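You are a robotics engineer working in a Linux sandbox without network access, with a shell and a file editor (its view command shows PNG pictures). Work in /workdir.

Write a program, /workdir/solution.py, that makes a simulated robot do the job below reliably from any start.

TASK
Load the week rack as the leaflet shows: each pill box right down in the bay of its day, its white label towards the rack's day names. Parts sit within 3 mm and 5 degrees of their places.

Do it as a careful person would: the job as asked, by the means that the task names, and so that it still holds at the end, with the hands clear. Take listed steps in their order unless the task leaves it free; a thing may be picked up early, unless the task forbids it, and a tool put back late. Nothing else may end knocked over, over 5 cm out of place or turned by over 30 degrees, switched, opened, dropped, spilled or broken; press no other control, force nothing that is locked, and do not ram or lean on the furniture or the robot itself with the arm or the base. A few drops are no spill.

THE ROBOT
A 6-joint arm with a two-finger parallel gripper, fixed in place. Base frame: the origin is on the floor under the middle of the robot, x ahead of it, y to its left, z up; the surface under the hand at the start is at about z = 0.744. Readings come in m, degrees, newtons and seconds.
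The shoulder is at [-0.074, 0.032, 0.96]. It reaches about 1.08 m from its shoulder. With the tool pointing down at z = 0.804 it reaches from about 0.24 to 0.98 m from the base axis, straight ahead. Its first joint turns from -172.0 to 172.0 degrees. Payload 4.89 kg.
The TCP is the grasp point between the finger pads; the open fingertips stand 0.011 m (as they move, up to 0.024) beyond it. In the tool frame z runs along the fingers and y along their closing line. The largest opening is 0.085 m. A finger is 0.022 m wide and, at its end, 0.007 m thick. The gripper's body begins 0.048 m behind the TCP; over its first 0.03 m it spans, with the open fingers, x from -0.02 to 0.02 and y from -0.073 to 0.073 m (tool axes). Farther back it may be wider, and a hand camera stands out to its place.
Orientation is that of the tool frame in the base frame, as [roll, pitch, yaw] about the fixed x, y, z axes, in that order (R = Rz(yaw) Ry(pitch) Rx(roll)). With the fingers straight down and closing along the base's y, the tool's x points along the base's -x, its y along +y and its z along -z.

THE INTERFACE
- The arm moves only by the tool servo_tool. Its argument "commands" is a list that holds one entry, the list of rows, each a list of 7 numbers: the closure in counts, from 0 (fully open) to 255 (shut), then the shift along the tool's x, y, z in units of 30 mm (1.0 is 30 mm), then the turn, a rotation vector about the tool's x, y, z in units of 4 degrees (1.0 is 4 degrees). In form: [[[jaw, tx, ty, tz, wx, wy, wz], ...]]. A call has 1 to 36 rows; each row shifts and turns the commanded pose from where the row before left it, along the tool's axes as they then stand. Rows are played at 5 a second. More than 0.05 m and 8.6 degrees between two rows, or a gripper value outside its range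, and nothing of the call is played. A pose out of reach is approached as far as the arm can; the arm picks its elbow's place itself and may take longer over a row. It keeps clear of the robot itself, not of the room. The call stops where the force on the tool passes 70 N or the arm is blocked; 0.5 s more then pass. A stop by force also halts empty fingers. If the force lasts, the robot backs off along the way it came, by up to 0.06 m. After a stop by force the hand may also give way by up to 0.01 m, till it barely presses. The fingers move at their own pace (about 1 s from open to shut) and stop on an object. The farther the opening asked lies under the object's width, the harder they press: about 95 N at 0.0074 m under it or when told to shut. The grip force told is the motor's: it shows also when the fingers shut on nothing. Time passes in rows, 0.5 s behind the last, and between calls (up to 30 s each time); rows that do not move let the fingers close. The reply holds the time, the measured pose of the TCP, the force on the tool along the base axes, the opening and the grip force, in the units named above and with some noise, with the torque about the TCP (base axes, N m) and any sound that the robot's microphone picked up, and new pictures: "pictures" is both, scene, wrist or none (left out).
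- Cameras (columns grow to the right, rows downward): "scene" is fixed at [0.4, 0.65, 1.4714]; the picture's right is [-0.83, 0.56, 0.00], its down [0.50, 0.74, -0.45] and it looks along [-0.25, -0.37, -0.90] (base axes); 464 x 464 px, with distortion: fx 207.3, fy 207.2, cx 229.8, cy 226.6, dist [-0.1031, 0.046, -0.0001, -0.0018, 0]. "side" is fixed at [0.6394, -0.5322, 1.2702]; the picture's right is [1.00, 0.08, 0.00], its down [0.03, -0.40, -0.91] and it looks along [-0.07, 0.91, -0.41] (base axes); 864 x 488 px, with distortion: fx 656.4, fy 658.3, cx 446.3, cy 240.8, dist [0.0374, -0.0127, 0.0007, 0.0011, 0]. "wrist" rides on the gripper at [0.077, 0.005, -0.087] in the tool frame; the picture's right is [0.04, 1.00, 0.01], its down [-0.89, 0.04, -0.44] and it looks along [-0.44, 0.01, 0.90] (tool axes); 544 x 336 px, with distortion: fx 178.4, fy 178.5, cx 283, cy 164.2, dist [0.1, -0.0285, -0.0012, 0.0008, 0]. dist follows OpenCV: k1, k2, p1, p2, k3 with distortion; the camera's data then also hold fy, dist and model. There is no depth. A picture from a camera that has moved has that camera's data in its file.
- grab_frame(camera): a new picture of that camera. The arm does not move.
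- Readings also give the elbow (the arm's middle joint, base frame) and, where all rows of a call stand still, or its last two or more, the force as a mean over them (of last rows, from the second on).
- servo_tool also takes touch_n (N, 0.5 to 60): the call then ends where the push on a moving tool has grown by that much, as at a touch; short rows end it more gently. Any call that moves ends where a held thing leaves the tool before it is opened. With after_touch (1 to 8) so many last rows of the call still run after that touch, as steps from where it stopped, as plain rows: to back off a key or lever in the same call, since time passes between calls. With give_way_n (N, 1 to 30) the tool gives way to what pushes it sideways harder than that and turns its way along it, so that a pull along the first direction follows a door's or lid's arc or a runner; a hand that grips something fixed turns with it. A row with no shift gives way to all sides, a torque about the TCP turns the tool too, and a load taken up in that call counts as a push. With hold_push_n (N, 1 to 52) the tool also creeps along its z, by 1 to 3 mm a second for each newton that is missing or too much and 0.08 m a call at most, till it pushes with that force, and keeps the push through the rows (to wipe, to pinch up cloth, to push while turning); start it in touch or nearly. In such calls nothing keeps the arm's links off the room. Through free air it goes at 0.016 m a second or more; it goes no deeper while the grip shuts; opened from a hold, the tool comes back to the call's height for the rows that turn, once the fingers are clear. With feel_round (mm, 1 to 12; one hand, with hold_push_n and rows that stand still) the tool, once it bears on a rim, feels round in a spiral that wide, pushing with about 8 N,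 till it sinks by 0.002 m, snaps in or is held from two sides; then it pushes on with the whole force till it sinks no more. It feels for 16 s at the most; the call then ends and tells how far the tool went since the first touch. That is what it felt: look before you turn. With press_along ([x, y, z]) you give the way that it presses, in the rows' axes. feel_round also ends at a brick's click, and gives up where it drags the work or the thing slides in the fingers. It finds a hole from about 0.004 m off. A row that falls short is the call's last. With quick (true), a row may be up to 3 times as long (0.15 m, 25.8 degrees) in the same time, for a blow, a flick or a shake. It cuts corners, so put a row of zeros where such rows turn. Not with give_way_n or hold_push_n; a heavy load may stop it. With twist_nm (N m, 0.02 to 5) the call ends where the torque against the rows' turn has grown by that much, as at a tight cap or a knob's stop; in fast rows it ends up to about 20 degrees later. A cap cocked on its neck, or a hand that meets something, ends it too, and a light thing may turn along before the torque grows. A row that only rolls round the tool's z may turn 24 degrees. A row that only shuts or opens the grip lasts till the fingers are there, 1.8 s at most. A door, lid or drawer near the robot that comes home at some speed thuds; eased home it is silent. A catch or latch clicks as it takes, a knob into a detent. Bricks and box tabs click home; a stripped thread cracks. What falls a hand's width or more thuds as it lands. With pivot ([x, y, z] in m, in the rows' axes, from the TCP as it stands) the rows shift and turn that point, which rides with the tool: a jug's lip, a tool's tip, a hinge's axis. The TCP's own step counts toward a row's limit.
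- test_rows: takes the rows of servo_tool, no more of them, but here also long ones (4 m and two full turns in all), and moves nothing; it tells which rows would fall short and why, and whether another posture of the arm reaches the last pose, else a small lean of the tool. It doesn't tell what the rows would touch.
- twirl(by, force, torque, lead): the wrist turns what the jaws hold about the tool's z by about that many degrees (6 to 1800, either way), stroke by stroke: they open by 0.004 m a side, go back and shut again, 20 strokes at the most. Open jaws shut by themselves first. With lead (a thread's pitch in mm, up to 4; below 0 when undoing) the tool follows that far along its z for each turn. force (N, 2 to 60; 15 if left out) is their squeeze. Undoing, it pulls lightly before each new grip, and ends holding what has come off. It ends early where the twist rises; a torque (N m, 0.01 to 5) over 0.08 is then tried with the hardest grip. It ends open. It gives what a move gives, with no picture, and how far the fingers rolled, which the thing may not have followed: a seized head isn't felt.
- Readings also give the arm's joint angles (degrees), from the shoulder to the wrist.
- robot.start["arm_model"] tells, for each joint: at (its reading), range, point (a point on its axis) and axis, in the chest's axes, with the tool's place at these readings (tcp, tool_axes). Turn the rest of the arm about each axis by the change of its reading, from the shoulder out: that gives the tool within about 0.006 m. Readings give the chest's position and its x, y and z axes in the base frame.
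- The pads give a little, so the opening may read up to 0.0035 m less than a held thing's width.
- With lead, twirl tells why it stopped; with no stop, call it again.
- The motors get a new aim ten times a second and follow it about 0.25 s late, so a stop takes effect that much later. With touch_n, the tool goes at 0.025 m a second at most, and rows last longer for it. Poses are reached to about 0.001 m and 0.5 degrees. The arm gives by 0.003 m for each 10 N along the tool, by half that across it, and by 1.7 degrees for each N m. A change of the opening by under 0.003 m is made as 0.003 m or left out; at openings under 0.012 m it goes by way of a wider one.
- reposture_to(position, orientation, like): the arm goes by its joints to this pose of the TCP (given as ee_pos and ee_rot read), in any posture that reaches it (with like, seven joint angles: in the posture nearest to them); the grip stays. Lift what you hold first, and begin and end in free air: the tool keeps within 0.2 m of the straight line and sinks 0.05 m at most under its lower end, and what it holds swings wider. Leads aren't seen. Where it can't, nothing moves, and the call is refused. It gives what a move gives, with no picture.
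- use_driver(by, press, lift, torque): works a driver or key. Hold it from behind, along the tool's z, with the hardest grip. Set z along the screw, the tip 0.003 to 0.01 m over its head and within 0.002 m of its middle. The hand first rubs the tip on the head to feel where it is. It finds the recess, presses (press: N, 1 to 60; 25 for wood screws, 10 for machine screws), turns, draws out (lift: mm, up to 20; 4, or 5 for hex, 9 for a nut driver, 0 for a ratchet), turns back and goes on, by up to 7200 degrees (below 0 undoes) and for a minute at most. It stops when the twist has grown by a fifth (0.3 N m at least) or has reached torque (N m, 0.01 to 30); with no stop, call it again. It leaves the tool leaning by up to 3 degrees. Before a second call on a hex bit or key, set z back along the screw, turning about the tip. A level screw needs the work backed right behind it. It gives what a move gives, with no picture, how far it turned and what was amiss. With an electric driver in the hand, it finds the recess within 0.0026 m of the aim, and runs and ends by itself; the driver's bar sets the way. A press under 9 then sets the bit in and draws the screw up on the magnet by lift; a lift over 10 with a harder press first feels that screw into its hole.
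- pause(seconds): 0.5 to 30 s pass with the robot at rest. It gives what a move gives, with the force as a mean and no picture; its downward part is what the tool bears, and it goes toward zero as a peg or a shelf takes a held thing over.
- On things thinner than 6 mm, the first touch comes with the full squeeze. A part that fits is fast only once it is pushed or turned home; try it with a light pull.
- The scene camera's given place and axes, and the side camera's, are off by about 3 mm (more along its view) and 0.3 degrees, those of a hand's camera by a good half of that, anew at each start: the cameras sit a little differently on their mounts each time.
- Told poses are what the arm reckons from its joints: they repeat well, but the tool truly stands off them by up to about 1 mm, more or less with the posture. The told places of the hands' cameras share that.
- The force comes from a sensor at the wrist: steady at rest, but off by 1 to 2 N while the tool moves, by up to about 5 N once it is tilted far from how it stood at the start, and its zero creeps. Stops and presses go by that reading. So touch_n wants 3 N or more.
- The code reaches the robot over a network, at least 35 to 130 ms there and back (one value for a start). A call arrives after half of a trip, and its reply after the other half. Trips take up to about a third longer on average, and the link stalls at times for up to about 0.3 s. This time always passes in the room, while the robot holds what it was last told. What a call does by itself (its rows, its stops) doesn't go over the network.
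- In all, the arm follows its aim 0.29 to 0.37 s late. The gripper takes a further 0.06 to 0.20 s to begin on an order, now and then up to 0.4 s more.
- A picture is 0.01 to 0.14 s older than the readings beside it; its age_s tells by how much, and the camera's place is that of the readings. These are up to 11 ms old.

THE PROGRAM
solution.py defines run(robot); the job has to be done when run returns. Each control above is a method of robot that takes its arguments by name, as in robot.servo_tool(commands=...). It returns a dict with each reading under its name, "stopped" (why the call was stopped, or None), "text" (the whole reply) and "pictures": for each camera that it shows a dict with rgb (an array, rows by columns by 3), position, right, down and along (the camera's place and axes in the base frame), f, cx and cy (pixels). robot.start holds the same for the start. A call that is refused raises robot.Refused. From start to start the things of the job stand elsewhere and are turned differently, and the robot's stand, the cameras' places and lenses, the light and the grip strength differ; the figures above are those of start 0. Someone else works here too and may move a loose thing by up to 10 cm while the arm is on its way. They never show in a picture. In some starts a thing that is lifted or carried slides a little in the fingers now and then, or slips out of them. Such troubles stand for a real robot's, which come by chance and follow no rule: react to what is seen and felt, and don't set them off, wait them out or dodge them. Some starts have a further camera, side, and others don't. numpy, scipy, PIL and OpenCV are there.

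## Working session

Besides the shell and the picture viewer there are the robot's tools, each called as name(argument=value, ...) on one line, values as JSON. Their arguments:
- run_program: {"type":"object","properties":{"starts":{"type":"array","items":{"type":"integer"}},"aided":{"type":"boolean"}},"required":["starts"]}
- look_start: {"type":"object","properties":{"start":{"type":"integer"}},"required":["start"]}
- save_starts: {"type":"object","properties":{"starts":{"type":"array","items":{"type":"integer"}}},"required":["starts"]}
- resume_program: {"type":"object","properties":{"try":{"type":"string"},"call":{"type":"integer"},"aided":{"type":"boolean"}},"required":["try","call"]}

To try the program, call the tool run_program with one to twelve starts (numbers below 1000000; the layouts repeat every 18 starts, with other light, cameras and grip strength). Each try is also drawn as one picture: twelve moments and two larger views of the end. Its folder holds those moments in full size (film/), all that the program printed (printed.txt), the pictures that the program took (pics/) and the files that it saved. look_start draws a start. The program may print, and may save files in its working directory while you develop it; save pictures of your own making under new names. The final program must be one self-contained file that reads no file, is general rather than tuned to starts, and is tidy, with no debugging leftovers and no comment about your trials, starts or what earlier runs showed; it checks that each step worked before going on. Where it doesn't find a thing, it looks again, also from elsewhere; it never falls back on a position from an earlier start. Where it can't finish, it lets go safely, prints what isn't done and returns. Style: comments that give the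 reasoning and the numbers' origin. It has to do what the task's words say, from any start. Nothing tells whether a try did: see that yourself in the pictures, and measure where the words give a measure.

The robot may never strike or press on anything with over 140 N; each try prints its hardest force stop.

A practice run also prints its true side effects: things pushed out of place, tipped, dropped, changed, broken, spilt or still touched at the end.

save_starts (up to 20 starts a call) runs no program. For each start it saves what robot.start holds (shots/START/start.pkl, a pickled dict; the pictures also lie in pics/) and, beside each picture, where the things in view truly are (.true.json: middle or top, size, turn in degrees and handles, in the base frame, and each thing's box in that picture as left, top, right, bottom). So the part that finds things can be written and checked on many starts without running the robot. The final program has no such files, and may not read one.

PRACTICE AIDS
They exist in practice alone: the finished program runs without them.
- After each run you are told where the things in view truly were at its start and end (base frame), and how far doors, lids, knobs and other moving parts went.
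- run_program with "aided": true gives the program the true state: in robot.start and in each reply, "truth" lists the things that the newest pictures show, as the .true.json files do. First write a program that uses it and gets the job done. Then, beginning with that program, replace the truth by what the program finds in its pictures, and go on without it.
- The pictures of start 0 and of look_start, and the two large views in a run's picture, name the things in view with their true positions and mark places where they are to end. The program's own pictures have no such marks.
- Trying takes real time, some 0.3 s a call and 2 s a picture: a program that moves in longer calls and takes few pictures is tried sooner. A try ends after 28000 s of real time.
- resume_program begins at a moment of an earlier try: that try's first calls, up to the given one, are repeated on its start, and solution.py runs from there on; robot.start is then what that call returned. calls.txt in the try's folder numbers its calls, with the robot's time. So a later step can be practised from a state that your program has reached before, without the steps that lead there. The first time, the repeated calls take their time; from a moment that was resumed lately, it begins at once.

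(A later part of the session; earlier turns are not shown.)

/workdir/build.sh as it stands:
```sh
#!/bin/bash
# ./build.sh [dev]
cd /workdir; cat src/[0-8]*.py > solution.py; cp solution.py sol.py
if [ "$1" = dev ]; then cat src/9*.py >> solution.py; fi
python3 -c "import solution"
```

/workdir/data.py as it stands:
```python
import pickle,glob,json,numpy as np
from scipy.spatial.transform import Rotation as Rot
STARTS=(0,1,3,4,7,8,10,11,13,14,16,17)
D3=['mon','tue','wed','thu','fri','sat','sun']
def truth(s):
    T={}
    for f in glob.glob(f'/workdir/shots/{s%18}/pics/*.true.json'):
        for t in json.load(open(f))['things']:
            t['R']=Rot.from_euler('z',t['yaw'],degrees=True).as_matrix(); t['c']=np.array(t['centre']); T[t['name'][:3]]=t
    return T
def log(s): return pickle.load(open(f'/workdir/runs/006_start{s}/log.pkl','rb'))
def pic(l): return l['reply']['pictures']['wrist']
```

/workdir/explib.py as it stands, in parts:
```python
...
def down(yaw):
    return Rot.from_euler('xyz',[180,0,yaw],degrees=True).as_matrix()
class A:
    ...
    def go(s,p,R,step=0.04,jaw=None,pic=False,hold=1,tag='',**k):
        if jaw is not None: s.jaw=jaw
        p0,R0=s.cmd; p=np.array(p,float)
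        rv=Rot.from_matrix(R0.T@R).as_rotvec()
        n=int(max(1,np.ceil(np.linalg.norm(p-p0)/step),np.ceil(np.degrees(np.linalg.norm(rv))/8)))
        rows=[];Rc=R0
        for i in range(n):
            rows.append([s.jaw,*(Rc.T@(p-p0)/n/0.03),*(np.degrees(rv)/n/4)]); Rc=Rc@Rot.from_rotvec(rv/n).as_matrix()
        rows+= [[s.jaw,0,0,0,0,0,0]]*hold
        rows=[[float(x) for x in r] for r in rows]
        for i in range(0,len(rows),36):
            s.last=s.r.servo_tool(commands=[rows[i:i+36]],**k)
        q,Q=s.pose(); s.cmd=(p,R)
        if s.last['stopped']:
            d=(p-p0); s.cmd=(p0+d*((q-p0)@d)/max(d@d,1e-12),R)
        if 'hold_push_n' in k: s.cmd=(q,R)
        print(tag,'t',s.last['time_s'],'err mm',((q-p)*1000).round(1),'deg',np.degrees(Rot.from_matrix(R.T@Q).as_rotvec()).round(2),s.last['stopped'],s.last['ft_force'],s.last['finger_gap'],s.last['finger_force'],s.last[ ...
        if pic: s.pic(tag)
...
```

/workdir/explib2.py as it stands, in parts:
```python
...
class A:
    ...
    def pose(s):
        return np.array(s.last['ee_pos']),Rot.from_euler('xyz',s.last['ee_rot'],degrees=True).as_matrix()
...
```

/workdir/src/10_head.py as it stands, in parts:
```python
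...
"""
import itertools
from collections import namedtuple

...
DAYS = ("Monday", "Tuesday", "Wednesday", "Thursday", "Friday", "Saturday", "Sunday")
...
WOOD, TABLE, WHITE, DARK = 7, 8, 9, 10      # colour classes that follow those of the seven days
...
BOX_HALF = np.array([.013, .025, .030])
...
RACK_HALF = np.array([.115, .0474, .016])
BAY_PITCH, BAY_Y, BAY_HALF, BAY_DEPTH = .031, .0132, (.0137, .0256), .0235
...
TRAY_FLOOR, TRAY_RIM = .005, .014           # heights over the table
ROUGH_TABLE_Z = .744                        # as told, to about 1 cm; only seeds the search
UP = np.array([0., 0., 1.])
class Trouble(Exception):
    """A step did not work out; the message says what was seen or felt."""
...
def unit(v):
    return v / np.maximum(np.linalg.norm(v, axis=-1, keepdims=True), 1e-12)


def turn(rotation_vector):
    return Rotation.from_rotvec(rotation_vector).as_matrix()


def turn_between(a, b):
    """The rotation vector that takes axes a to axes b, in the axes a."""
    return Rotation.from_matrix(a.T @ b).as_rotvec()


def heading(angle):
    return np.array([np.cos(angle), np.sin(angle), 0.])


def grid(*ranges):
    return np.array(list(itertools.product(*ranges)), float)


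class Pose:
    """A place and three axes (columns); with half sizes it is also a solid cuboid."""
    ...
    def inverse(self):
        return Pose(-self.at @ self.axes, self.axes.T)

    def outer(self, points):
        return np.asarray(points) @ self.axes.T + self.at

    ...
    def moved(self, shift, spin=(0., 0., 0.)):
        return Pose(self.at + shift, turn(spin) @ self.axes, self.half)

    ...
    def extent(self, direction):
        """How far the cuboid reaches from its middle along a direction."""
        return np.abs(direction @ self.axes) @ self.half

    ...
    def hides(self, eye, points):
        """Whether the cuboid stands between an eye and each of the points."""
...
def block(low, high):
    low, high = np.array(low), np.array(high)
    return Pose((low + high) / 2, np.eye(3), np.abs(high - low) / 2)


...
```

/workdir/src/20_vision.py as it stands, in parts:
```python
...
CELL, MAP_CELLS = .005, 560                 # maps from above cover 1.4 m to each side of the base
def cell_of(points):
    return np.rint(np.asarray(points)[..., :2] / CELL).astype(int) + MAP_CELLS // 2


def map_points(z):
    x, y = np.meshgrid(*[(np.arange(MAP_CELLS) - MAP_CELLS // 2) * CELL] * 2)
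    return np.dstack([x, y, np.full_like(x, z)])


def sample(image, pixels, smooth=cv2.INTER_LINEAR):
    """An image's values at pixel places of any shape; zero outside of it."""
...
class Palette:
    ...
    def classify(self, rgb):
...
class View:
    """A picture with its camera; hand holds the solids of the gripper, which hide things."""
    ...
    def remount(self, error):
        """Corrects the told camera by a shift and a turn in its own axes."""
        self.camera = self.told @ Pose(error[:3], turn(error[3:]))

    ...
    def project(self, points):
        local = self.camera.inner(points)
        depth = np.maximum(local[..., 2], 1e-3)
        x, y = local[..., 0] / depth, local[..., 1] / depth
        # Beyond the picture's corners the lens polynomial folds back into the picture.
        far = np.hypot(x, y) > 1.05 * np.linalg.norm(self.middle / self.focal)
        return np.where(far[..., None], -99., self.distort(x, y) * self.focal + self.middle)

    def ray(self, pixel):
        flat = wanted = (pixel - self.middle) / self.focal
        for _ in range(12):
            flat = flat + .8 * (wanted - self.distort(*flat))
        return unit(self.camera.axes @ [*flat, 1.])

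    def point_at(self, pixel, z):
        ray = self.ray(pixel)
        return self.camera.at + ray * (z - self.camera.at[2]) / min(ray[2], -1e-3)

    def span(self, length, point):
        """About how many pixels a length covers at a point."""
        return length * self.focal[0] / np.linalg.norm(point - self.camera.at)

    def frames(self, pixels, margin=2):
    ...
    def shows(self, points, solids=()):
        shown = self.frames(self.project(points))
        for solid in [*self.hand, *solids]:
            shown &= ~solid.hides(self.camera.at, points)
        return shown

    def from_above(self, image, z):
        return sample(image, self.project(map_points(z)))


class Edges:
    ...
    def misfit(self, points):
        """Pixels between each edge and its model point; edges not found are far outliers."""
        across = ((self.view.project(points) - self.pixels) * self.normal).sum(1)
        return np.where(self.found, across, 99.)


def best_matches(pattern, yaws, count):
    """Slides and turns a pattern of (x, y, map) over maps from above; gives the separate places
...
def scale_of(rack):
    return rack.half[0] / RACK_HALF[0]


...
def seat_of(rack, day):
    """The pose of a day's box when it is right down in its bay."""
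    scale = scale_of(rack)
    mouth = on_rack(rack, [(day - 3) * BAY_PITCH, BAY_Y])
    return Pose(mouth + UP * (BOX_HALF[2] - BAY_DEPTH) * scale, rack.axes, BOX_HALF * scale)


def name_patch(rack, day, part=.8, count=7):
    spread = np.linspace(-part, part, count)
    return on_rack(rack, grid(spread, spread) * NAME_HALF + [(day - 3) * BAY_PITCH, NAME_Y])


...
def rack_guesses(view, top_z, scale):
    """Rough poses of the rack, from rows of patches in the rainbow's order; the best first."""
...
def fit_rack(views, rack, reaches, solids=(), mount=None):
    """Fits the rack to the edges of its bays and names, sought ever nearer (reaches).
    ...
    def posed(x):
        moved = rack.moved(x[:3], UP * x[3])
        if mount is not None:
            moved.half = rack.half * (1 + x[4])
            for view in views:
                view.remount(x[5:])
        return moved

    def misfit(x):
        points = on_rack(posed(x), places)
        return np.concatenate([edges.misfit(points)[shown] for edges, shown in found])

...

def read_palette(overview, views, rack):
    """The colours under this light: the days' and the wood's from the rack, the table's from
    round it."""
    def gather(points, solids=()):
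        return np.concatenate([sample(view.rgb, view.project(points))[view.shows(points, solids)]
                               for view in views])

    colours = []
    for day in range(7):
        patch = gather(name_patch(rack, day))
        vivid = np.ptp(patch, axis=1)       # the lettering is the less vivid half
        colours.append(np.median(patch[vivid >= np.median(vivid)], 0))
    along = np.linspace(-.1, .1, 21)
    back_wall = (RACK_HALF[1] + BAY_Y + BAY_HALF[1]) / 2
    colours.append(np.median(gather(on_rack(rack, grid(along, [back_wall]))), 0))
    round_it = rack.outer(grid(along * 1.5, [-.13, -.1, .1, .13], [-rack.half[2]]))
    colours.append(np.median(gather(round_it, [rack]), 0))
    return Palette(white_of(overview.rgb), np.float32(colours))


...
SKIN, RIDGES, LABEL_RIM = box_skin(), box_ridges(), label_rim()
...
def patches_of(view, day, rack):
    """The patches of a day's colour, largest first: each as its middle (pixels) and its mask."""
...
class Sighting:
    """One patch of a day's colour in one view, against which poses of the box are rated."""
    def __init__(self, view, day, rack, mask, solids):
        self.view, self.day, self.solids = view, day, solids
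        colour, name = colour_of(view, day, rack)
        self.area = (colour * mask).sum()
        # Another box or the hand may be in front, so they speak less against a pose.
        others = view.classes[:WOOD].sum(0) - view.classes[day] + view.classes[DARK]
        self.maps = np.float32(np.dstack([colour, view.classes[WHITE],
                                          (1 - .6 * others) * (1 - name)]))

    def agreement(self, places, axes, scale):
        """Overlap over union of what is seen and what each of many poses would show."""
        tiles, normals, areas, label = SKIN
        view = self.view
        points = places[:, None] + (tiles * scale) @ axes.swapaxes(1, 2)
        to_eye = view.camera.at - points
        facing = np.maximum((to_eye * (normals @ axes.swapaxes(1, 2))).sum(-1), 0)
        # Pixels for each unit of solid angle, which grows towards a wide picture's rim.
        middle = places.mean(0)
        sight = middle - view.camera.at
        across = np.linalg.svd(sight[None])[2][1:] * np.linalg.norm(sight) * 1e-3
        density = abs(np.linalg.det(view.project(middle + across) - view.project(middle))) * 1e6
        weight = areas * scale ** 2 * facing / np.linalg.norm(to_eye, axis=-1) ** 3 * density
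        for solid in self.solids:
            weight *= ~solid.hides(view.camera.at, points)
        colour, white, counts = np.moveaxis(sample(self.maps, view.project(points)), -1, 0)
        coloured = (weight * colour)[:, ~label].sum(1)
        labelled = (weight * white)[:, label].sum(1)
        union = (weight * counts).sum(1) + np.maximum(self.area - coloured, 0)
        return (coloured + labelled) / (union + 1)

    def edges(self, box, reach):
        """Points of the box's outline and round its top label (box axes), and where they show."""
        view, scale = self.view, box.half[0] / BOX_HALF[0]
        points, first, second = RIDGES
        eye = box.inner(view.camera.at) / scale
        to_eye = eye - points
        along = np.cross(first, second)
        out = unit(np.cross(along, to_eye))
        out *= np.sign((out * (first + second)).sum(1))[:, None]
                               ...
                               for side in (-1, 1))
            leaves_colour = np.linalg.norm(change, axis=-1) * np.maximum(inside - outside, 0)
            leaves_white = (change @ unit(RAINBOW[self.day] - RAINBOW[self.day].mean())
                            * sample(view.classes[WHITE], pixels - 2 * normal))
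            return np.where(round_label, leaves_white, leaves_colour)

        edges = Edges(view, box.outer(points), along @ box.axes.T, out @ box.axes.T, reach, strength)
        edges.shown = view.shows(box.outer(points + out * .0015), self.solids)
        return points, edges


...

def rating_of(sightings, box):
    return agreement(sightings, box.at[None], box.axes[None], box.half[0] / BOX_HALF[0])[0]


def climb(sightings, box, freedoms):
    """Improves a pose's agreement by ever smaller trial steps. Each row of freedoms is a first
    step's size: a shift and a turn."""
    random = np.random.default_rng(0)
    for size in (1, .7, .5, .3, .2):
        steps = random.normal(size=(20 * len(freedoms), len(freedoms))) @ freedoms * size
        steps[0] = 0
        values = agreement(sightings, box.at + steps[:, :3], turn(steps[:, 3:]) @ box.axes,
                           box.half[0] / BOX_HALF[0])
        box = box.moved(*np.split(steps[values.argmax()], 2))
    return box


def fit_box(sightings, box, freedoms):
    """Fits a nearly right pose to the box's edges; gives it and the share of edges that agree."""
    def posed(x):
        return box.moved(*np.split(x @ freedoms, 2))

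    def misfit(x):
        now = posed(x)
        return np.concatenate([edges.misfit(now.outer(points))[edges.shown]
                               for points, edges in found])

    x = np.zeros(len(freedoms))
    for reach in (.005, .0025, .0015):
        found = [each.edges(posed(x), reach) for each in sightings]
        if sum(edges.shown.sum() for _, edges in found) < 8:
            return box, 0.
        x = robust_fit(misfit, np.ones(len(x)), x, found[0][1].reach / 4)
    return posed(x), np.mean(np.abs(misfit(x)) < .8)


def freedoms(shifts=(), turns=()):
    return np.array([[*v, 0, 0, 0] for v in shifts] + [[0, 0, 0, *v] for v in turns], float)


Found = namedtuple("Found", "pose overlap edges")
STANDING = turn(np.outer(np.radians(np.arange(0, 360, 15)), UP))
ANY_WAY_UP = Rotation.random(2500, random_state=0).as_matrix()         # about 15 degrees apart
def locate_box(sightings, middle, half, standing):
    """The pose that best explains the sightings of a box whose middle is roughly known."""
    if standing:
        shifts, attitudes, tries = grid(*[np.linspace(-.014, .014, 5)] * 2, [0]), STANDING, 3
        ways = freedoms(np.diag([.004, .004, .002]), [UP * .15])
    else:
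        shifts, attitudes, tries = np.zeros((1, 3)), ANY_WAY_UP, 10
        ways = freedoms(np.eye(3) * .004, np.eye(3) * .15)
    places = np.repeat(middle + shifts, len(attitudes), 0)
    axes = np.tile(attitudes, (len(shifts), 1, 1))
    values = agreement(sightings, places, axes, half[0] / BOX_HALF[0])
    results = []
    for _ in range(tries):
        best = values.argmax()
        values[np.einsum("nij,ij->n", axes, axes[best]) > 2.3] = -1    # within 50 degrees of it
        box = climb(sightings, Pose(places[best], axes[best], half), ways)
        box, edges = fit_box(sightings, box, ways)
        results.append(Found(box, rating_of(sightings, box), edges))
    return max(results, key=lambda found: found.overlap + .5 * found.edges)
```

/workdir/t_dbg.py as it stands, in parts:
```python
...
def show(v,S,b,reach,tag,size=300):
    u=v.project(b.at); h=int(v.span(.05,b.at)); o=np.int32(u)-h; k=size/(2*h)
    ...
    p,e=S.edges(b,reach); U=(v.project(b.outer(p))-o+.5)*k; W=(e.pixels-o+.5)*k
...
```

View /workdir/pics/m.png

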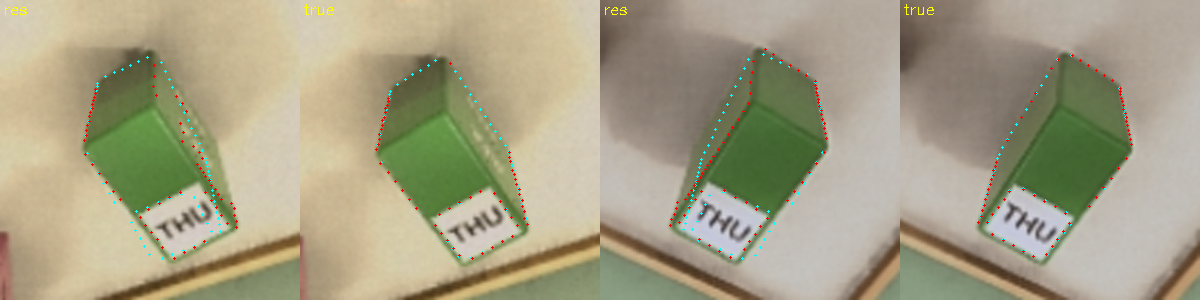

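```bash
cd /workdir; python3 - <<'E'
s=open('src/20_vision.py').read()
a=s.index('        # Another box or the hand may be in front'); b=s.index('    def edges(self, box, reach)')
s=s[:a]+'''        # Another box or the hand may be in front, so they speak less against a pose.
        others = view.classes[:WOOD].sum(0) - view.classes[day] + view.classes[DARK]
        self.maps = np.float32(np.dstack([colour, view.classes[WHITE],
                                          np.maximum(.6 * others, name)]))

    def agreement(self, places, axes, scale):
        """Overlap over union of what is seen and what each of many poses would show."""
        tiles, normals, areas, label = SKIN
        view = self.view
        points = places[:, None] + (tiles * scale) @ axes.swapaxes(1, 2)
        to_eye = view.camera.at - points
        facing = np.maximum((unit(to_eye) * (normals @ axes.swapaxes(1, 2))).sum(-1), 0)
        weight = (areas * scale ** 2 * facing / (to_eye ** 2).sum(-1)
                  * view.density(places.mean(0)))
        for solid in self.solids:
            weight *= ~solid.hides(view.camera.at, points)
        colour, white, excused = np.moveaxis(sample(self.maps, view.project(points)), -1, 0)
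        match = np.where(label, white, colour)
        # A face seen at a grazing angle mirrors its surroundings instead of showing its colour.
        against = (1 - match) * (1 - excused) * np.clip(facing / .45, 0, 1)
        overlap = (weight * match).sum(1)
        left_over = np.maximum(self.area - (weight * colour)[:, ~label].sum(1), 0)
        return overlap / (overlap + (weight * against).sum(1) + left_over + 1)

'''+s[b:]
s=s.replace('''    def span(self, length, point):
        """About how many pixels a length covers at a point."""
        return length * self.focal[0] / np.linalg.norm(point - self.camera.at)
''','''    def density(self, point):
        """Pixels for each unit of solid angle towards a point; it grows near a wide view's rim."""
        sight = point - self.camera.at
        across = np.linalg.svd(sight[None])[2][1:] * np.linalg.norm(sight) * 1e-4
        density = abs(np.linalg.det(self.project(point + across) - self.project(point))) * 1e8
        return np.clip(density, self.focal.prod(), 30 * self.focal.prod())

    def span(self, length, point):
        """About how many pixels a length covers at a point."""
        return length * np.sqrt(self.density(point)) / np.linalg.norm(point - self.camera.at)
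''')
s=s.replace('''        box, edges = fit_box(sightings, box, ways)
        results.append(Found(box, rating_of(sightings, box), edges))
    return max(results, key=lambda found: found.overlap + .5 * found.edges)
''','''        results += [fit_box(sightings, box.moved(0, UP * yaw), ways) for yaw in (0, -.15, .15)]
    return max(results, key=Found.merit)
''')
s=s.replace('''Found = namedtuple("Found", "pose overlap edges")
''','')
a=s.index('def rating_of'); b=s.index('def climb')
s=s[:a]+'''class Found(namedtuple("Found", "pose overlap edges")):
    """A box's pose, with how well it overlaps the picture and the share of edges that agree."""

    def merit(self):
        return self.overlap + self.edges

    def sure(self):
        return self.overlap > .55 and self.edges > .6 and self.merit() > 1.35


'''+s[b:]
s=s.replace('''"""Fits a nearly right pose to the box's edges; gives it and the share of edges that agree."""''','''"""Fits a nearly right pose to the box's edges."""''')
s=s.replace('''            return box, 0.
''','''            return Found(box, 0., 0.)
''')
s=s.replace('''    return posed(x), np.mean(np.abs(misfit(x)) < .8)
''','''    pose = posed(x)
    overlap = agreement(sightings, pose.at[None], pose.axes[None], pose.half[0] / BOX_HALF[0])[0]
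    return Found(pose, overlap, np.mean(np.abs(misfit(x)) < .8))
''')
open('src/20_vision.py','w').write(s)
E
./build.sh; python3 t_rack.py | head -12 | cut -c1-28|tr '\n' ' ';  sed -i 's/or f.overlap<lim-(kind==.group.)\*.08/or not f.sure()/' t_box2.py; python3 t_box2.py
```

```text
0 [0.95 0.88 0.95 0.97] g0 [ 1 [0.9  0.87 0.94 0.98] g0 [ 3 [0.89 0.87 0.97 0.97] g0 [ 4 [0.92 0.9  0.9  0.95] g0 [ 7 [0.79 0.79 0.94 0.97] g0 [ 8 [0.77 0.89 0.83 0.92] g0 [ 10 [0.88 0.87 0.96 0.98] g0  11 [0.86 0.88 0.93 0.96] g0  13 [0.88 0.87 0.93 0.96] g0  14 [0.91 0.84 0.94 0.96] g0  16 [0.85 0.77 0.93 0.97] g0  17 [0.86 0.84 0.92 0.97] g0  hover 84 [ 0.09  0.48 -1.24  0.21  0.88  0.94  0.11] [1.13 1.17 0.98 0.39 0.06 0.07 0.01] [0.67 0.69] flips 0
group 70 [ 0.18  0.94 -2.37  0.37  0.87  0.9   0.11] [1.27 1.46 2.18 0.63 0.07 0.1  0.01] [0.61 0.32] flips 2
over 75 [ 0.49  3.88 -5.14  0.28  0.81  0.85  0.11] [3.57 4.68 2.93 2.07 0.08 0.06 0.01] [0.33 0.28] flips 1
3
```

View /workdir/pics/m.png

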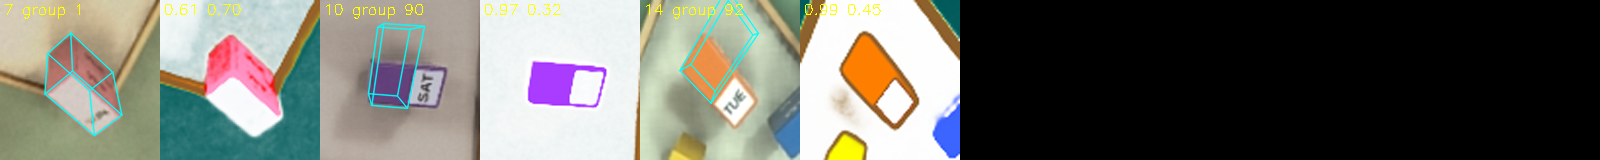

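```bash
cd /workdir; python3 - <<'E'
s=open('src/20_vision.py').read()
s=s.replace("STANDING, 3","STANDING, 4")
a=s.index('class Found'); b=s.index('def climb')
s=s[:a]+'''class Found(namedtuple("Found", "pose overlap edges label")):
    """A box's pose, its overlap with the pictures, and the shares of its edges and of its top
    label's rim that show where they should. Right poses rate about 0.9 on each, wrong ones
    under 0.5 on the edges."""

    def merit(self):
        return self.overlap + self.edges

    def shaped(self):
        return self.overlap > .5 and self.edges > .55 and self.merit() > 1.25

    def sure(self):
        return self.shaped() and self.label > .3


'''+s[b:]
s=s.replace("return Found(box, 0., 0.)","return Found(box, 0., 0., 0.)")
s=s.replace('''    return Found(pose, overlap, np.mean(np.abs(misfit(x)) < .8))
''','''    agree = np.abs(misfit(x)) < .8
    rim = np.concatenate([edges.round_label[edges.shown] for _, edges in found])
    return Found(pose, overlap, agree.mean(), agree[rim].sum() / max(rim.sum(), 10))
''')
s=s.replace('''        return points, edges
''','''        edges.round_label = round_label[:, 0]
        return points, edges
''')
s+='''def crossing(eyes, rays, rough):
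    """The point nearest to all rays, drawn slightly to a rough place."""
    across = [np.eye(3) - np.outer(ray, ray) for ray in rays]
    return np.linalg.solve(sum(across) + .01 * np.eye(3),
                           sum(a @ eye for a, eye in zip(across, eyes)) + .01 * rough)


def settled(box):
    """A box seen within 4 degrees of resting on a face is taken to rest on it."""
    axis = box.axes[:, np.abs(box.axes[2]).argmax()]
    spin = np.cross(axis * np.sign(axis[2]), UP)
    return box.moved(0, spin) if np.linalg.norm(spin) < np.radians(4) else box


def upright(box):
    return box.axes[2, 2] > np.cos(np.radians(4))


# ---------------------------------------------------------------------------------- the table

class Table:
    """The table as a map: its extent, where it is bare, and the leaflet that stands on it."""

    def __init__(self, view, rack):
        self.z = rack.at[2] - rack.half[2]
        self.points = map_points(self.z)
        cloth = np.uint8(view.from_above(view.classes[TABLE], self.z) > .5)
        _, numbers = cv2.connectedComponents(cv2.morphologyEx(cloth, cv2.MORPH_OPEN, np.ones((5, 5))))
        round_rack = numbers[(rack.distance(self.points) < .15) & (numbers > 0)]
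        if not len(round_rack):
            raise Trouble("no table shows round the rack")
        self.bare = numbers == np.bincount(round_rack).argmax()
        self.outline = cv2.convexHull(np.float32(self.points[self.bare][:, :2]))
        self.extent = cv2.fillConvexPoly(np.zeros_like(cloth), np.int32(cell_of(self.outline)), 1) > 0
        self.leaflet = self.find_leaflet(view, rack)

    def find_leaflet(self, view, rack):
        """The leaflet as a solid, if one shows. Its foot is the one straight border between
        table and white that is much longer than a tray."""
        light = view.rgb.min(-1)
        light = light > np.median(light[view.classes[TABLE] > .5])
        sheet = view.from_above(view.classes[WHITE] * light, self.z) * self.extent
        pattern = [(x, y, sheet if y > 0 else np.float32(self.bare))
                   for x in np.linspace(-.2, .2, 9) for y in (-.02, -.007, .007, .04)]
        away = rack.at - view.camera.at
        yaws = np.arctan2(away[1], away[0]) - np.pi / 2 + np.radians(np.arange(-60, 61, 2))
        value, foot = best_matches(pattern, yaws, 1)[0]
        if value < .7:
            return []
        # The sheet is about A3, on its side, and leans back by more than these 20 degrees.
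        leaning = Pose(UP * self.z, turn([-np.radians(20), 0, 0]))
        return [foot @ leaning @ block((-.24, 0, 0), (.24, .15, .32))]

    def update(self, view, solids):
        near = self.extent & (np.linalg.norm(self.points - view.camera.at, axis=-1)
                              < 2 * (view.camera.at[2] - self.z))
        points = self.points[near]
        self.bare[near] = np.where(view.shows(points, solids),
                                   sample(view.classes[TABLE], view.project(points)) > .5,
                                   self.bare[near])

    def inside(self, point):
        """How far a point lies within the table's edge."""
        return cv2.pointPolygonTest(self.outline, (float(point[0]), float(point[1])), True)

    def ground(self, points):
        """The height to stay above: where the table is not bare there may be a tray's rim."""
        column, row = np.clip(cell_of(points), 0, MAP_CELLS - 1).T
        return self.z + np.where(self.bare[row, column], 0, TRAY_RIM)

    def room(self):
        """For each cell, the distance to the nearest one that is not bare."""
        return cv2.distanceTransform(cv2.medianBlur(np.uint8(self.bare), 3), cv2.DIST_L2, 5) * CELL


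'''
open('src/20_vision.py','w').write(s)
E
cat > src/30_arm.py <<'E'
# ---------------------------------------------------------------------------------- the hand

WIDE_OPEN = .085


def fingertip(opening):
    """How far the fingertips stand beyond the TCP: they swing on an arc, from the told 0.024 m
    when shut to 0.011 m when open."""
    return .024 - .057 * (1 - np.sqrt(1 - ((opening / 2 - .005) / .057) ** 2))


def hand_solids(opening):
    """The gripper as cuboids in the tool's axes: its told sizes, the rest judged from pictures."""
    inner, tip = opening / 2, fingertip(opening)
    solids = [block((-.02, -.073, -.078), (.02, .073, -.048)),         # body
              block((-.06, -.05, -.19), (.05, .05, -.078)),            # motor and flange
              block((.05, -.025, -.13), (.115, .025, -.07))]           # camera
    for side in (-1, 1):
        solids += [block((-.011, side * inner, tip - .02), (.011, side * (inner + .008), tip)),
                   block((-.011, side * inner, tip - .038), (.011, side * (inner + .014), tip - .02)),
                   block((-.018, side * inner * .8, -.05), (.018, side * (inner + .03), tip - .038))]
    return solids


@functools.lru_cache(maxsize=None)
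def hand_points(opening_mm):
    """Points over the gripper's surface, 4 mm apart on the fingers and wider on large parts."""
    points = []
    for solid in hand_solids(opening_mm / 1000):
        counts = np.clip(np.ceil(solid.half / .002) + 1, 2, 7).astype(int)
        cube = grid(*[np.linspace(-1, 1, count) for count in counts])
        points.append(solid.outer(cube[np.abs(cube).max(1) == 1] * solid.half))
    return np.vstack(points)


def corners(box):
    return box.outer(grid(*[(-1, 1)] * 3) * box.half)


def lean_of(tool):
    return np.arccos(np.clip(-tool.axes[2, 2], -1, 1))


class Dropped(Trouble):
    """The held box has left the fingers."""


class Arm:
    """Moves the tool along checked paths and takes the wrist camera's pictures."""

    ROW_SHIFT, ROW_TURN = .030, np.radians(4)       # the units of a servo_tool row
    MOST_TURN = np.radians(8)                       # a row may turn 8.6 degrees
    MOST_STRETCH = .992                             # keeps the elbow 14 degrees from straight

    def __init__(self, robot):
        self.robot, self.reading = robot, robot.start
        model = robot.start["arm_model"]
        joints, axes = np.array(model["point"]), np.array(model["axis"])
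        self.base = joints[0] + robot.start["chest position"]
        self.length = sum(np.linalg.norm(np.cross(joints[b] - joints[a], axes[1]))
                          for a, b in ((1, 3), (3, 4)))
        self.side_offset = (joints[5] - joints[0]) @ axes[1]
        self.wrist_offset = abs((joints[6] - joints[5]) @ axes[5])
        self.tool_length = (model["tcp"] - joints[5]) @ axes[6]
        self.most_roll = np.radians(model["range"][6][1] - 2)
        self.aim, self.opening = self.tool, WIDE_OPEN
        self.held = None                            # the held box's pose in the tool's axes
        self.held_width = 0.

    @property
    def tool(self):
        angles = self.reading["ee_rot"]
        return Pose(self.reading["ee_pos"], Rotation.from_euler("xyz", angles, True).as_matrix())

    def outward(self, point):
        return unit((point - self.base) * [1, 1, 0])

    def wrist(self, place, pointing):
        """For a TCP place and tool direction: the tool's x when the last joint reads zero, the
        middles of the three wrist housings, and the share of its length the arm stretches to."""
        last = place - self.tool_length * pointing
        x, y, _ = last - self.base
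        side = heading(np.arctan2(y, x) + np.arccos(min(self.side_offset / np.hypot(x, y), 1)))
        back = unit(np.cross(side, pointing))
        middle = last + self.wrist_offset * back
        first = middle - self.side_offset * side
        return back, np.array([last, middle, first]), np.linalg.norm(first - self.base) / self.length

    def posed(self, place, pointing, roll):
        """A tool pose by the last joint's angle; at zero the camera is on the robot's side."""
        x = turn(pointing * roll) @ self.wrist(place, pointing)[0]
        return Pose(place, np.column_stack([x, np.cross(pointing, x), pointing]))

    def roll(self, tool):
        x, y, _ = self.wrist(tool.at, tool.axes[:, 2])[0] @ tool.axes
        return np.arctan2(-y, x)

    def overreach(self, tool):
        return (self.wrist(tool.at, tool.axes[:, 2])[2] - self.MOST_STRETCH) * self.length

    def bulk(self, tool):
        """Points over the hand and over what it holds."""
        points = hand_points(round(self.reading["finger_gap"] * 1000))
        return tool.outer(points if self.held is None else np.vstack([points, corners(self.held)]))

    def play(self, poses, step=.04, rest=1, **options):
        """Goes through the poses in straight lines; tells whether the last one was reached."""
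        jaw = float(np.clip(255 * (1 - self.opening / WIDE_OPEN), 0, 255))
        rows, start = [], self.aim
        for end in poses:
            shift, spin = end.at - start.at, turn_between(start.axes, end.axes)
            count = int(max(np.linalg.norm(shift) / step, np.linalg.norm(spin) / self.MOST_TURN)) + 1
            for done in range(count):
                axes = start.axes @ turn(spin * done / count)
                rows.append([jaw, *shift @ axes / count / self.ROW_SHIFT,
                             *spin / count / self.ROW_TURN])
            start = end
        rows = np.array(rows + [[jaw] + [0.] * 6] * rest)
        for part in np.array_split(rows, -(-len(rows) // 36)):         # 36 rows to a call
            self.reading = self.robot.servo_tool(commands=[part.tolist()], **options)
            if self.reading["stopped"]:
                break
        tool, stopped = self.tool, self.reading["stopped"]
        # Rows count from the robot's own commanded pose. That is reckoned along, and drawn half
        # way to the readings: the joints' play makes a full correction overshoot.
        self.aim = tool if stopped or not tool.near(start, .004, 2) else Pose(
            (start.at + tool.at) / 2, start.axes @ turn(turn_between(start.axes, tool.axes) / 2))
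        if self.held is not None and not self.grips():
            self.held = None
            raise Dropped("it slipped out of the fingers")
        return not stopped

    def grips(self):
        """Fingers that have lost their box close to the opening asked and stop pressing."""
        return self.reading["finger_force"] > 3 and self.reading["finger_gap"] > self.held_width - .003

    def go(self, poses, **options):
        if not self.play(poses, **options):
            raise Trouble(f"the arm {self.reading['stopped']}")

    def set_opening(self, opening):
        self.opening = opening
        self.play([], rest=3)

    def travel(self, target, floor, fence):
        """Goes up, across and down to the target, with all of the hand above the floor height
        and on the robot's side of the fence's solids. The last joint stays in its range."""
        def cleared(tool):
            tool = tool.moved(UP * max(floor - self.bulk(tool)[:, 2].min(), 0))
            for _ in range(30):
                gaps = [solid.distance(self.bulk(tool)).min() for solid in fence]
                if self.overreach(tool) < .002 and min(gaps, default=1) > .003:
                    break
                tool = tool.moved(-.005 * self.outward(tool.at))
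            return tool

        start, end = cleared(self.aim), cleared(target)
        rolls = np.clip([self.roll(start), self.roll(end)], -self.most_roll, self.most_roll)
        tipping = np.linalg.norm(end.axes[:, 2] - start.axes[:, 2])
        count = int(max(np.linalg.norm(end.at - start.at) / .038,
                        (np.ptp(rolls) + tipping) / self.MOST_TURN * 1.2)) + 1
        across = [cleared(self.posed(start.at + t * (end.at - start.at),
                                     unit(start.axes[:, 2] * (1 - t) + end.axes[:, 2] * t),
                                     rolls @ [1 - t, t]))
                  for t in np.arange(1, count) / count]
        self.go([start, *across, end, target])

    def picture(self):
        gripper = hand_solids(self.reading["finger_gap"])
        in_front = [self.tool @ solid for solid in gripper if solid.at[2] > -.07]
        return View(self.robot.grab_frame(camera="wrist")["pictures"]["wrist"], in_front)


E
cat > src/40_job.py <<'E'
# ---------------------------------------------------------------------------------- looking

class Scene:
    """What is known of the table, the rack and the boxes, and the ways to find out."""

    def __init__(self, arm):
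        self.arm = arm
        self.rack = self.table = self.palette = None
        self.mount = np.zeros(6)
        self.boxes = {}                     # day: pose, of those whose pose is known
        self.hints = {}                     # day: where to start looking for one that is not

    @property
    def box_half(self):
        return BOX_HALF * scale_of(self.rack)

    def solids(self, but=None):
        return [self.rack] + [box for day, box in self.boxes.items() if day != but]

    def forget(self, day, hint=None):
        box = self.boxes.pop(day, None)
        if hint is not None or box is not None:
            self.hints[day] = box.at if hint is None else hint

    def floor(self):
        """The height to travel above: a finger's breadth over a box in the rack or on a tray."""
        if self.table is None:
            return ROUGH_TABLE_Z + .1
        tops = [box.at[2] + box.extent(UP) for box in [seat_of(self.rack, 0), *self.boxes.values()]]
        return max(tops) + .015

    def travel(self, target):
        self.arm.travel(target, self.floor(), self.table.leaflet if self.table else [])

    def look(self, pose=None):
        if pose is not None:
            self.travel(pose)
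        view = self.arm.picture()
        view.remount(self.mount)
        if self.palette:
            view.classes = self.palette.classify(view.rgb)
        return view

    def overview(self, direction):
        """High over the table's near side, leaning so that the camera looks out over it."""
        place = self.arm.base * [1, 1, 0] + .54 * direction + UP * (ROUGH_TABLE_Z + .38)
        return self.arm.posed(place, unit(.45 * direction - UP), 0.)

    def viewpoint(self, point, side, distance, height):
        """A pose with the camera that far to one side of a point and the TCP that high over the
        table; leaning, and drawn in, as far as reach and the leaflet ask."""
        arm, out = self.arm, self.arm.outward(point)
        camera = point * [1, 1, 0] + side * distance + UP * (self.table.z + height + .085)
        level = np.column_stack([side, np.cross(side, UP), -UP])
        for drawn_in, lean in itertools.product(np.arange(0, .6, .02), np.arange(0, .5, .08)):
            axes = turn(np.cross(out, UP) * lean) @ level
            tool = Pose(camera - drawn_in * out - axes @ [.078, 0, -.085], axes)   # its told place
            roll = np.clip(arm.roll(tool), .05 - arm.most_roll, arm.most_roll - .05)
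            tool = arm.posed(tool.at, axes[:, 2], roll)
            if arm.overreach(tool) < 0 and all(solid.distance(arm.bulk(tool)).min() > .02
                                               for solid in self.table.leaflet):
                break
        return tool

    def survey(self):
        """Finds the rack, calibrates on it, maps the table and notes the boxes in sight."""
        arm = self.arm
        first = arm.outward(arm.tool.at)
        for swing in np.radians([0, -45, 45, -90, 90, -135, 135]):
            direction = turn(UP * swing) @ first
            if direction[0] < -.85:         # the first joint does not turn right round
                continue
            overview = self.look(self.overview(direction))
            guesses = rack_guesses(overview, ROUGH_TABLE_Z + 2 * RACK_HALF[2], .97)
            if guesses and guesses[0][0] > .55 and arm.outward(guesses[0][1].at) @ direction < .99:
                overview = self.look(self.overview(arm.outward(guesses[0][1].at)))
                guesses = rack_guesses(overview, ROUGH_TABLE_Z + 2 * RACK_HALF[2], .97)
            if guesses and guesses[0][0] > .6 and self.calibrate(overview, guesses[0][1]):
                break
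        else:
            raise Trouble("the rack was not found")
        overview.remount(self.mount)
        overview.classes = self.palette.classify(overview.rgb)
        self.table = Table(overview, self.rack)
        for day in range(7):
            self.spot(overview, day)

    def calibrate(self, overview, rough):
        """Views the rack from several sides. A mounting error of the camera turns with the hand
        while the rack stays put, which tells the two apart."""
        arm, out = self.arm, self.arm.outward(rough.at)

        def view_from(height, roll, lean):
            tool = arm.posed(rough.at + UP * height, unit(lean * out - UP), roll)
            return self.look(tool.moved(-out * 1.2 * max(arm.overreach(tool), 0)))

        views = [view_from(.17, 0, 0)]
        fits = [fit_rack(views, guess, (.011, .007, .004, .002))
                for _, guess in rack_guesses(views[0], rough.at[2] + rough.half[2], .97)]
        rough, share, _ = max(fits, key=lambda fit: fit[1], default=(None, 0, None))
        if share < .5:
            return False
        views += [view_from(*way) for way in ((.1, 0, .45), (.11, -2.1, 0), (.11, 2.1, 0), (.11, 0, 0))]
        rack, share, mount = fit_rack(views, rough, (.009, .005, .003, .002), mount=np.zeros(6))
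        if share < .7:
            return False
        self.rack, self.mount = rack, mount
        self.palette = read_palette(overview, views[1:], rack)
        return True

    def check_rack(self, view):
        """Fits the rack anew, as it may have been moved; tells whether it shows."""
        solids = list(self.boxes.values())
        if self.arm.held is not None:
            solids.append(self.arm.tool @ self.arm.held)
        loaded = [day for day in self.boxes if self.seated(day)]

        def fitted(guess, reaches):
            hiding = [box for box in solids if all(box is not self.boxes[day] for day in loaded)]
            hiding += [seat_of(guess, day) for day in loaded]
            rack, share, _ = fit_rack([view], guess, reaches, hiding)
            # The bays repeat, so only the names' colours show that the fit is not one bay off.
            return rack, share * (names_agree(view, rack, hiding) and abs(rack.at[2] - guess.at[2]) < .004)

        rack, share = fitted(self.rack, (.004, .002, .0015))
        if share < .6:
            guesses = rack_guesses(view, self.rack.at[2] + self.rack.half[2], scale_of(self.rack))
            rack, share = max([fitted(guess, (.01, .006, .003, .002))
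                               for guess in [self.rack] + [guess for _, guess in guesses]],
                              key=lambda fit: fit[1])
        if share < .55:
            return False
        self.rack = rack
        self.boxes.update({day: seat_of(rack, day) for day in loaded})
        return True

    def find_rack_again(self):
        out = self.arm.outward(self.rack.at)
        for side, height in ((-out, .2), (np.cross(UP, out), .2), (np.cross(out, UP), .2), (-out, .32)):
            if self.check_rack(self.look(self.viewpoint(self.rack.at, side, .04, height))):
                return
        raise Trouble("the rack is no longer to be seen")

    def seated(self, day):
        """Whether a day's box is known to sit within the task's 3 mm and 5 degrees."""
        return day in self.boxes and self.boxes[day].near(seat_of(self.rack, day), .003, 5)

    def sighting(self, view, day, near):
        """The day's colour in a view at the largest patch that could be a box near a point."""
        for middle, mask in patches_of(view, day, self.rack):
            if np.linalg.norm(np.cross(near - view.camera.at, view.ray(middle))) < .05:
                solids = [solid for solid in self.solids(day) if solid.distance(near) < .1]
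                return Sighting(view, day, self.rack, mask, solids)
        return None

    def spot(self, view, day):
        """Notes a day's box if it stands in a view; else gives places where its colour shows."""
        z, places = self.table.z + self.box_half[2] + TRAY_FLOOR / 2, []
        for middle, mask in patches_of(view, day, self.rack):
            place = view.point_at(middle, z)
            area = (view.classes[day] * mask).sum() / view.span(1., place) ** 2
            # A box shows between 7 and 40 square centimetres of its colour.
            if (.0003 < area < .006 and self.table.inside(place) > .01
                    and not any(solid.hides(view.camera.at, place) for solid in self.table.leaflet)):
                solids = [solid for solid in self.solids(day) if solid.distance(place) < .1]
                sighting = Sighting(view, day, self.rack, mask, solids)
                found = locate_box([sighting], place, self.box_half, standing=True)
                if found.sure():
                    self.boxes[day] = found.pose
                    return []
                places.append((found.overlap, place))
        return [place for overlap, place in sorted(places, key=lambda p: -p[0]) if overlap > .25]

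    def inspect(self, day, place):
        """Views something of a day's colour from several sides and fits a box in any attitude."""
        out = self.arm.outward(place)
        # The first view is from high up: until it looks like a box, its height is not known.
        ways, views, sides = [(-out, .06, .2), (turn(UP * 1.4) @ -out, .12, .2)], [], []
        while ways:
            side, distance, height = ways.pop(0)
            views.append(self.look(self.viewpoint(place, side, distance, height)))
            sightings = list(filter(None, (self.sighting(view, day, place) for view in views)))
            if not sightings:
                return False
            place = crossing([each.view.camera.at for each in sightings],
                             [each.ray for each in sightings], place)
            if ways:
                continue
            found = locate_box(sightings, place, self.box_half, standing=False)
            if found.overlap < .45:
                return False
            # Close views follow, each from a new side and as nearly facing the top label as it can.
            facing = found.pose.axes[:, 2] - .3 * found.pose.axes[:, 1] - .1 * out
            fresh = [side for side in map(heading, np.radians(np.arange(0, 360, 20)))
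                     if all(side @ used < .35 for used in sides)]
            if fresh and not (len(sides) >= 2 and found.sure()):
                sides.append(max(fresh, key=lambda side: side @ facing))
                top = max(self.floor(), found.pose.at[2] + found.pose.extent(UP) + .015)
                ways.append((sides[-1], .12, top + .025 - self.table.z))
        if found.shaped():
            self.boxes[day] = settled(found.pose)
        return found.shaped()

    def search(self, day):
        """Looks for a box where it was last, then over the whole table."""
        arm, towards = self.arm, self.arm.outward(self.rack.at)
        poses = [self.overview(turn(UP * swing) @ towards) for swing in (0, .5, -.5, 1, -1)]
        if day in self.hints:
            hint = self.hints[day]
            poses.insert(0, self.viewpoint(hint, -arm.outward(hint), .06, .22))
        poses.append(self.viewpoint(self.rack.at, towards, .12, .2))    # what the rack hides
        tried = []
        for pose in poses:
            view = self.look(pose)
            for place in self.spot(view, day)[:3]:
                if all(np.linalg.norm(place - old) > .04 for old in tried):
                    tried.append(place)
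                    if self.inspect(day, place):
                        break
            if day in self.boxes:
                return
        raise Trouble("it is nowhere to be seen")

    def refit(self, view, day):
        """Fits a known box anew in a view; tells whether it shows about where it was."""
        box = self.boxes[day]
        sighting = self.sighting(view, day, box.at)
        if sighting is None:
            return False
        found = fit_box([sighting], box, freedoms(np.diag([.004, .004, .001]), [UP * .1]))
        if upright(box) and (found.merit() < 1.6 or not found.sure()):
            middle = view.point_at(sighting.middle, box.at[2])
            found = max(found, locate_box([sighting], middle, box.half, standing=True), key=Found.merit)
        good = found.sure() if upright(box) else found.shaped()
        if good:
            self.boxes[day] = found.pose
        return good

    def measure_held(self, view, day):
        """Fits the held box, which can slide and swing between the pads; tells whether it shows."""
        tool = self.arm.tool
        box = tool @ self.arm.held
        sighting = Sighting(view, day, self.rack, None, [])
        x, y, z = tool.axes.T
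        ways = freedoms([x * .004, z * .004, y * .001], [y * .1, x * .01, z * .02])
        found = fit_box([sighting], box, ways)
        if found.merit() < 1.6 or not found.sure():
            starts = [box.moved(x * dx + z * dz, y * swing)
                      for dx, dz, swing in grid((-.007, 0, .007), (0, .008, .016), (-.3, 0, .3))]
            found = max([found] + [fit_box([sighting], start, ways) for start in starts],
                        key=Found.merit)
        if found.shaped():
            self.arm.held = tool.inverse() @ found.pose
        return found.shaped()


# ---------------------------------------------------------------------------------- planning

Grip = namedtuple("Grip", "tool width opening")
LIFT = .085                                 # lifts a box's foot clear of the other boxes
LET_GO = .009                               # the fingers open by this much to let go


class Planner:
    """Chooses how to take a box and where to put it, so that the hand is clear at both ends."""

    def __init__(self, scene):
        self.scene, self.arm = scene, scene.arm

    def clearance(self, tool, opening, day, slack=0.):
        """The hand's least distance from all but the day's box; below zero too where the arm
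        cannot take that pose and lift from it. Slack (0 to 1) gives up the reserve for that."""
        arm, scene = self.arm, self.scene
        housings = arm.wrist(tool.at, tool.axes[:, 2])[1]       # about 0.06 m in radius
        if (max(arm.overreach(tool), arm.overreach(tool.moved(UP * LIFT))) > .002 * slack
                or abs(arm.roll(tool)) > arm.most_roll - .06 * (1 - slack)
                or housings[:, 2].min() < scene.floor() + .06
                or any(solid.distance(housings).min() < .08 for solid in scene.table.leaflet)):
            return -1.
        points = tool.outer(hand_points(round(opening * 1000)))
        gaps = [(points[:, 2] - scene.table.ground(points)).min() + .001]
        gaps += [solid.distance(points).min() for solid in scene.solids(day)
                 if solid.distance(tool.at) < .25]
        gaps += [solid.distance(points).min() - .008 for solid in scene.table.leaflet]
        return min(gaps)

    def strain(self, tool):
        """Upright tools, with the camera towards the robot, are preferred."""
        return lean_of(tool) ** 2 + .01 * self.arm.roll(tool) ** 2

    def resting_poses(self, day, near):
        """Poses for a box on the nearest roomy, bare spot in easy reach: upright, and flat."""
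        scene, half = self.scene, self.scene.box_half
        points, room = scene.table.points[scene.table.bare], scene.table.room()[scene.table.bare]
        for solid in scene.solids(day):
            room = np.minimum(room, solid.distance(points) - .04)
        radius = np.linalg.norm((points - self.arm.base)[:, :2], axis=1)
        cost = (np.linalg.norm((points - near)[:, :2], axis=1) + 20 * np.maximum(.08 - room, 0)
                + 5 * np.maximum(np.abs(radius - .62) - .12, 0))
        spot = points[cost.argmin()]
        return ([Pose(spot + UP * half[2], axes, half) for axes in STANDING],
                [Pose(spot + UP * half[0], axes @ turn([0, side * np.pi / 2, 0]), half)
                 for axes in STANDING for side in (-1, 1)])

    def placing(self, day, held, width, targets, slack=0.):
        """The easiest of the target poses for a box held like this, as (cost, target)."""
        tools = [(target @ held.inverse(), target) for target in targets]
        options = [(self.strain(tool), tool, target) for tool, target in tools if lean_of(tool) < 1.2]
        for cost, tool, target in sorted(options, key=lambda option: option[0]):
            if all(self.clearance(tool, opening, day, slack) > .0035 - .003 * slack
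                   for opening in (width, width + LET_GO)):
                return cost, target
        return None

    def grips(self, day):
        """All clear grips on a box, by any pair of its faces, each as (cost, grip)."""
        box, options = self.scene.boxes[day], []
        for axis, side in itertools.product(range(3), (-1, 1)):
            closing, width = box.axes[:, axis] * side, 2 * box.half[axis]
            if abs(closing[2]) > .65:
                continue
            up = unit(UP - closing * closing[2])
            level = np.cross(closing, up)
            spare = max(box.extent(level) - .012, 0)
            shifts = (0, -spare, spare) if spare > .005 else (0,)
            for lean, depth, shift in itertools.product(np.radians(np.arange(-60, 61, 6)),
                                                        (.016, .011, .006, .002), shifts):
                # The pads bear about 0.01 m behind the tips; that spot goes so deep under the top.
                pointing = turn(closing * lean) @ -up
                pad = box.at + up * (box.extent(up) - depth) + level * shift
                if box.distance(pad) > 0:
                    continue
                tool = Pose(pad - pointing * (fingertip(width) - .01),
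                            np.column_stack([np.cross(closing, pointing), closing, pointing]))
                if self.clearance(tool, width, day) < .003:
                    continue
                # The opening is shared out between room for the box and room for its neighbours.
                room, opening = max((min(self.clearance(tool, width + 2 * gap, day), gap * .7),
                                     width + 2 * gap) for gap in (.009, .006, .0035))
                if room > .0015:
                    cost = (self.strain(tool) + 30 * (.016 - depth) + 15 * abs(shift)
                            + 100 * max(.004 - room, 0))
                    options.append((cost, Grip(tool, width, opening)))
        return sorted(options, key=lambda option: option[0])

    def fits_bay(self, held):
        """Only a grip on the two narrow ends leaves the fingers clear of the next bays."""
        return abs(held.axes[1, 1]) > .9 and -held.axes[2, 2] > np.cos(np.radians(25))

    def choose_grip(self, day):
        """A grip that takes the box straight to its bay if there is one; else one that stands
        it up in the open; else one that lays it flat there, from where it can be stood up."""
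        box, grips = self.scene.boxes[day], self.grips(day)
        seat = [seat_of(self.scene.rack, day)]
        for targets in (seat, *self.resting_poses(day, box.at)):
            least, best = np.inf, None
            for cost, grip in grips:
                if cost > least:
                    break
                held = grip.tool.inverse() @ box
                if targets is seat:
                    if not (upright(box) and self.fits_bay(held)):
                        continue
                    # From Sunday's side the camera looks over empty bays and sees more.
                    cost += .05 * (held.axes[0, 0] < 0)
                placing = self.placing(day, held, grip.width, targets)
                if placing and cost + placing[0] < least:
                    least, best = cost + placing[0], grip
            if best:
                return best
        return None

    def choose_target(self, day):
        """Where the held box is to go, and whether that is its bay."""
        held, width = self.arm.held, self.arm.held_width
        if self.fits_bay(held) and all(map(self.scene.due, range(day))):
            placing = self.placing(day, held, width, [seat_of(self.scene.rack, day)], slack=1.)
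            if placing:
                return placing[1], True
        for targets in self.resting_poses(day, (self.arm.tool @ held).at):
            placing = self.placing(day, held, width, targets, slack=1.)
            if placing:
                return placing[1], False
        raise Trouble("no place was found to put it, the way it sits in the fingers")


# ---------------------------------------------------------------------------------- the job

class Job:
    TOUCH = 5.          # newtons: well over the moving sensor's 2 N, and harmless to the parts
    SQUEEZE = .0055     # asked under the box's width, for a grip of about 40 N
    TRIES = 10          # for each box; standing up one that has fallen takes up to three

    def __init__(self, robot):
        self.robot = robot
        self.arm = Arm(robot)
        self.scene = Scene(self.arm)
        self.planner = Planner(self.scene)

    def above(self, tool):
        """The pose over a tool pose from which the hand comes down between its own fingers'
        planes, with all that it holds over the travelling height."""
        closing = tool.axes[:, 1]
        up = UP - closing * closing[2]
        rise = self.scene.floor() + .003 - self.arm.bulk(tool)[:, 2].min()
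        return tool.moved(up / up[2] * max(rise, .02))

    def pick(self, day):
        """Takes a box, after a fresh look from just over it. False if no grip is clear."""
        arm, scene = self.arm, self.scene
        grip = self.planner.choose_grip(day)
        for _ in range(3):
            box = scene.boxes[day]
            arm.opening = WIDE_OPEN
            view = scene.look(self.above(grip.tool) if grip else
                              scene.viewpoint(box.at, -arm.outward(box.at), .06, .14))
            if not scene.refit(view, day):
                raise Trouble("it is not where it was seen")
            for other in range(7):
                if other in scene.boxes:
                    if (other != day and not scene.seated(other)
                            and scene.boxes[other].distance(box.at) < .12):
                        scene.refit(view, other)
                else:
                    scene.spot(view, other)
            grip = self.planner.choose_grip(day)
            if grip is None:
                return False
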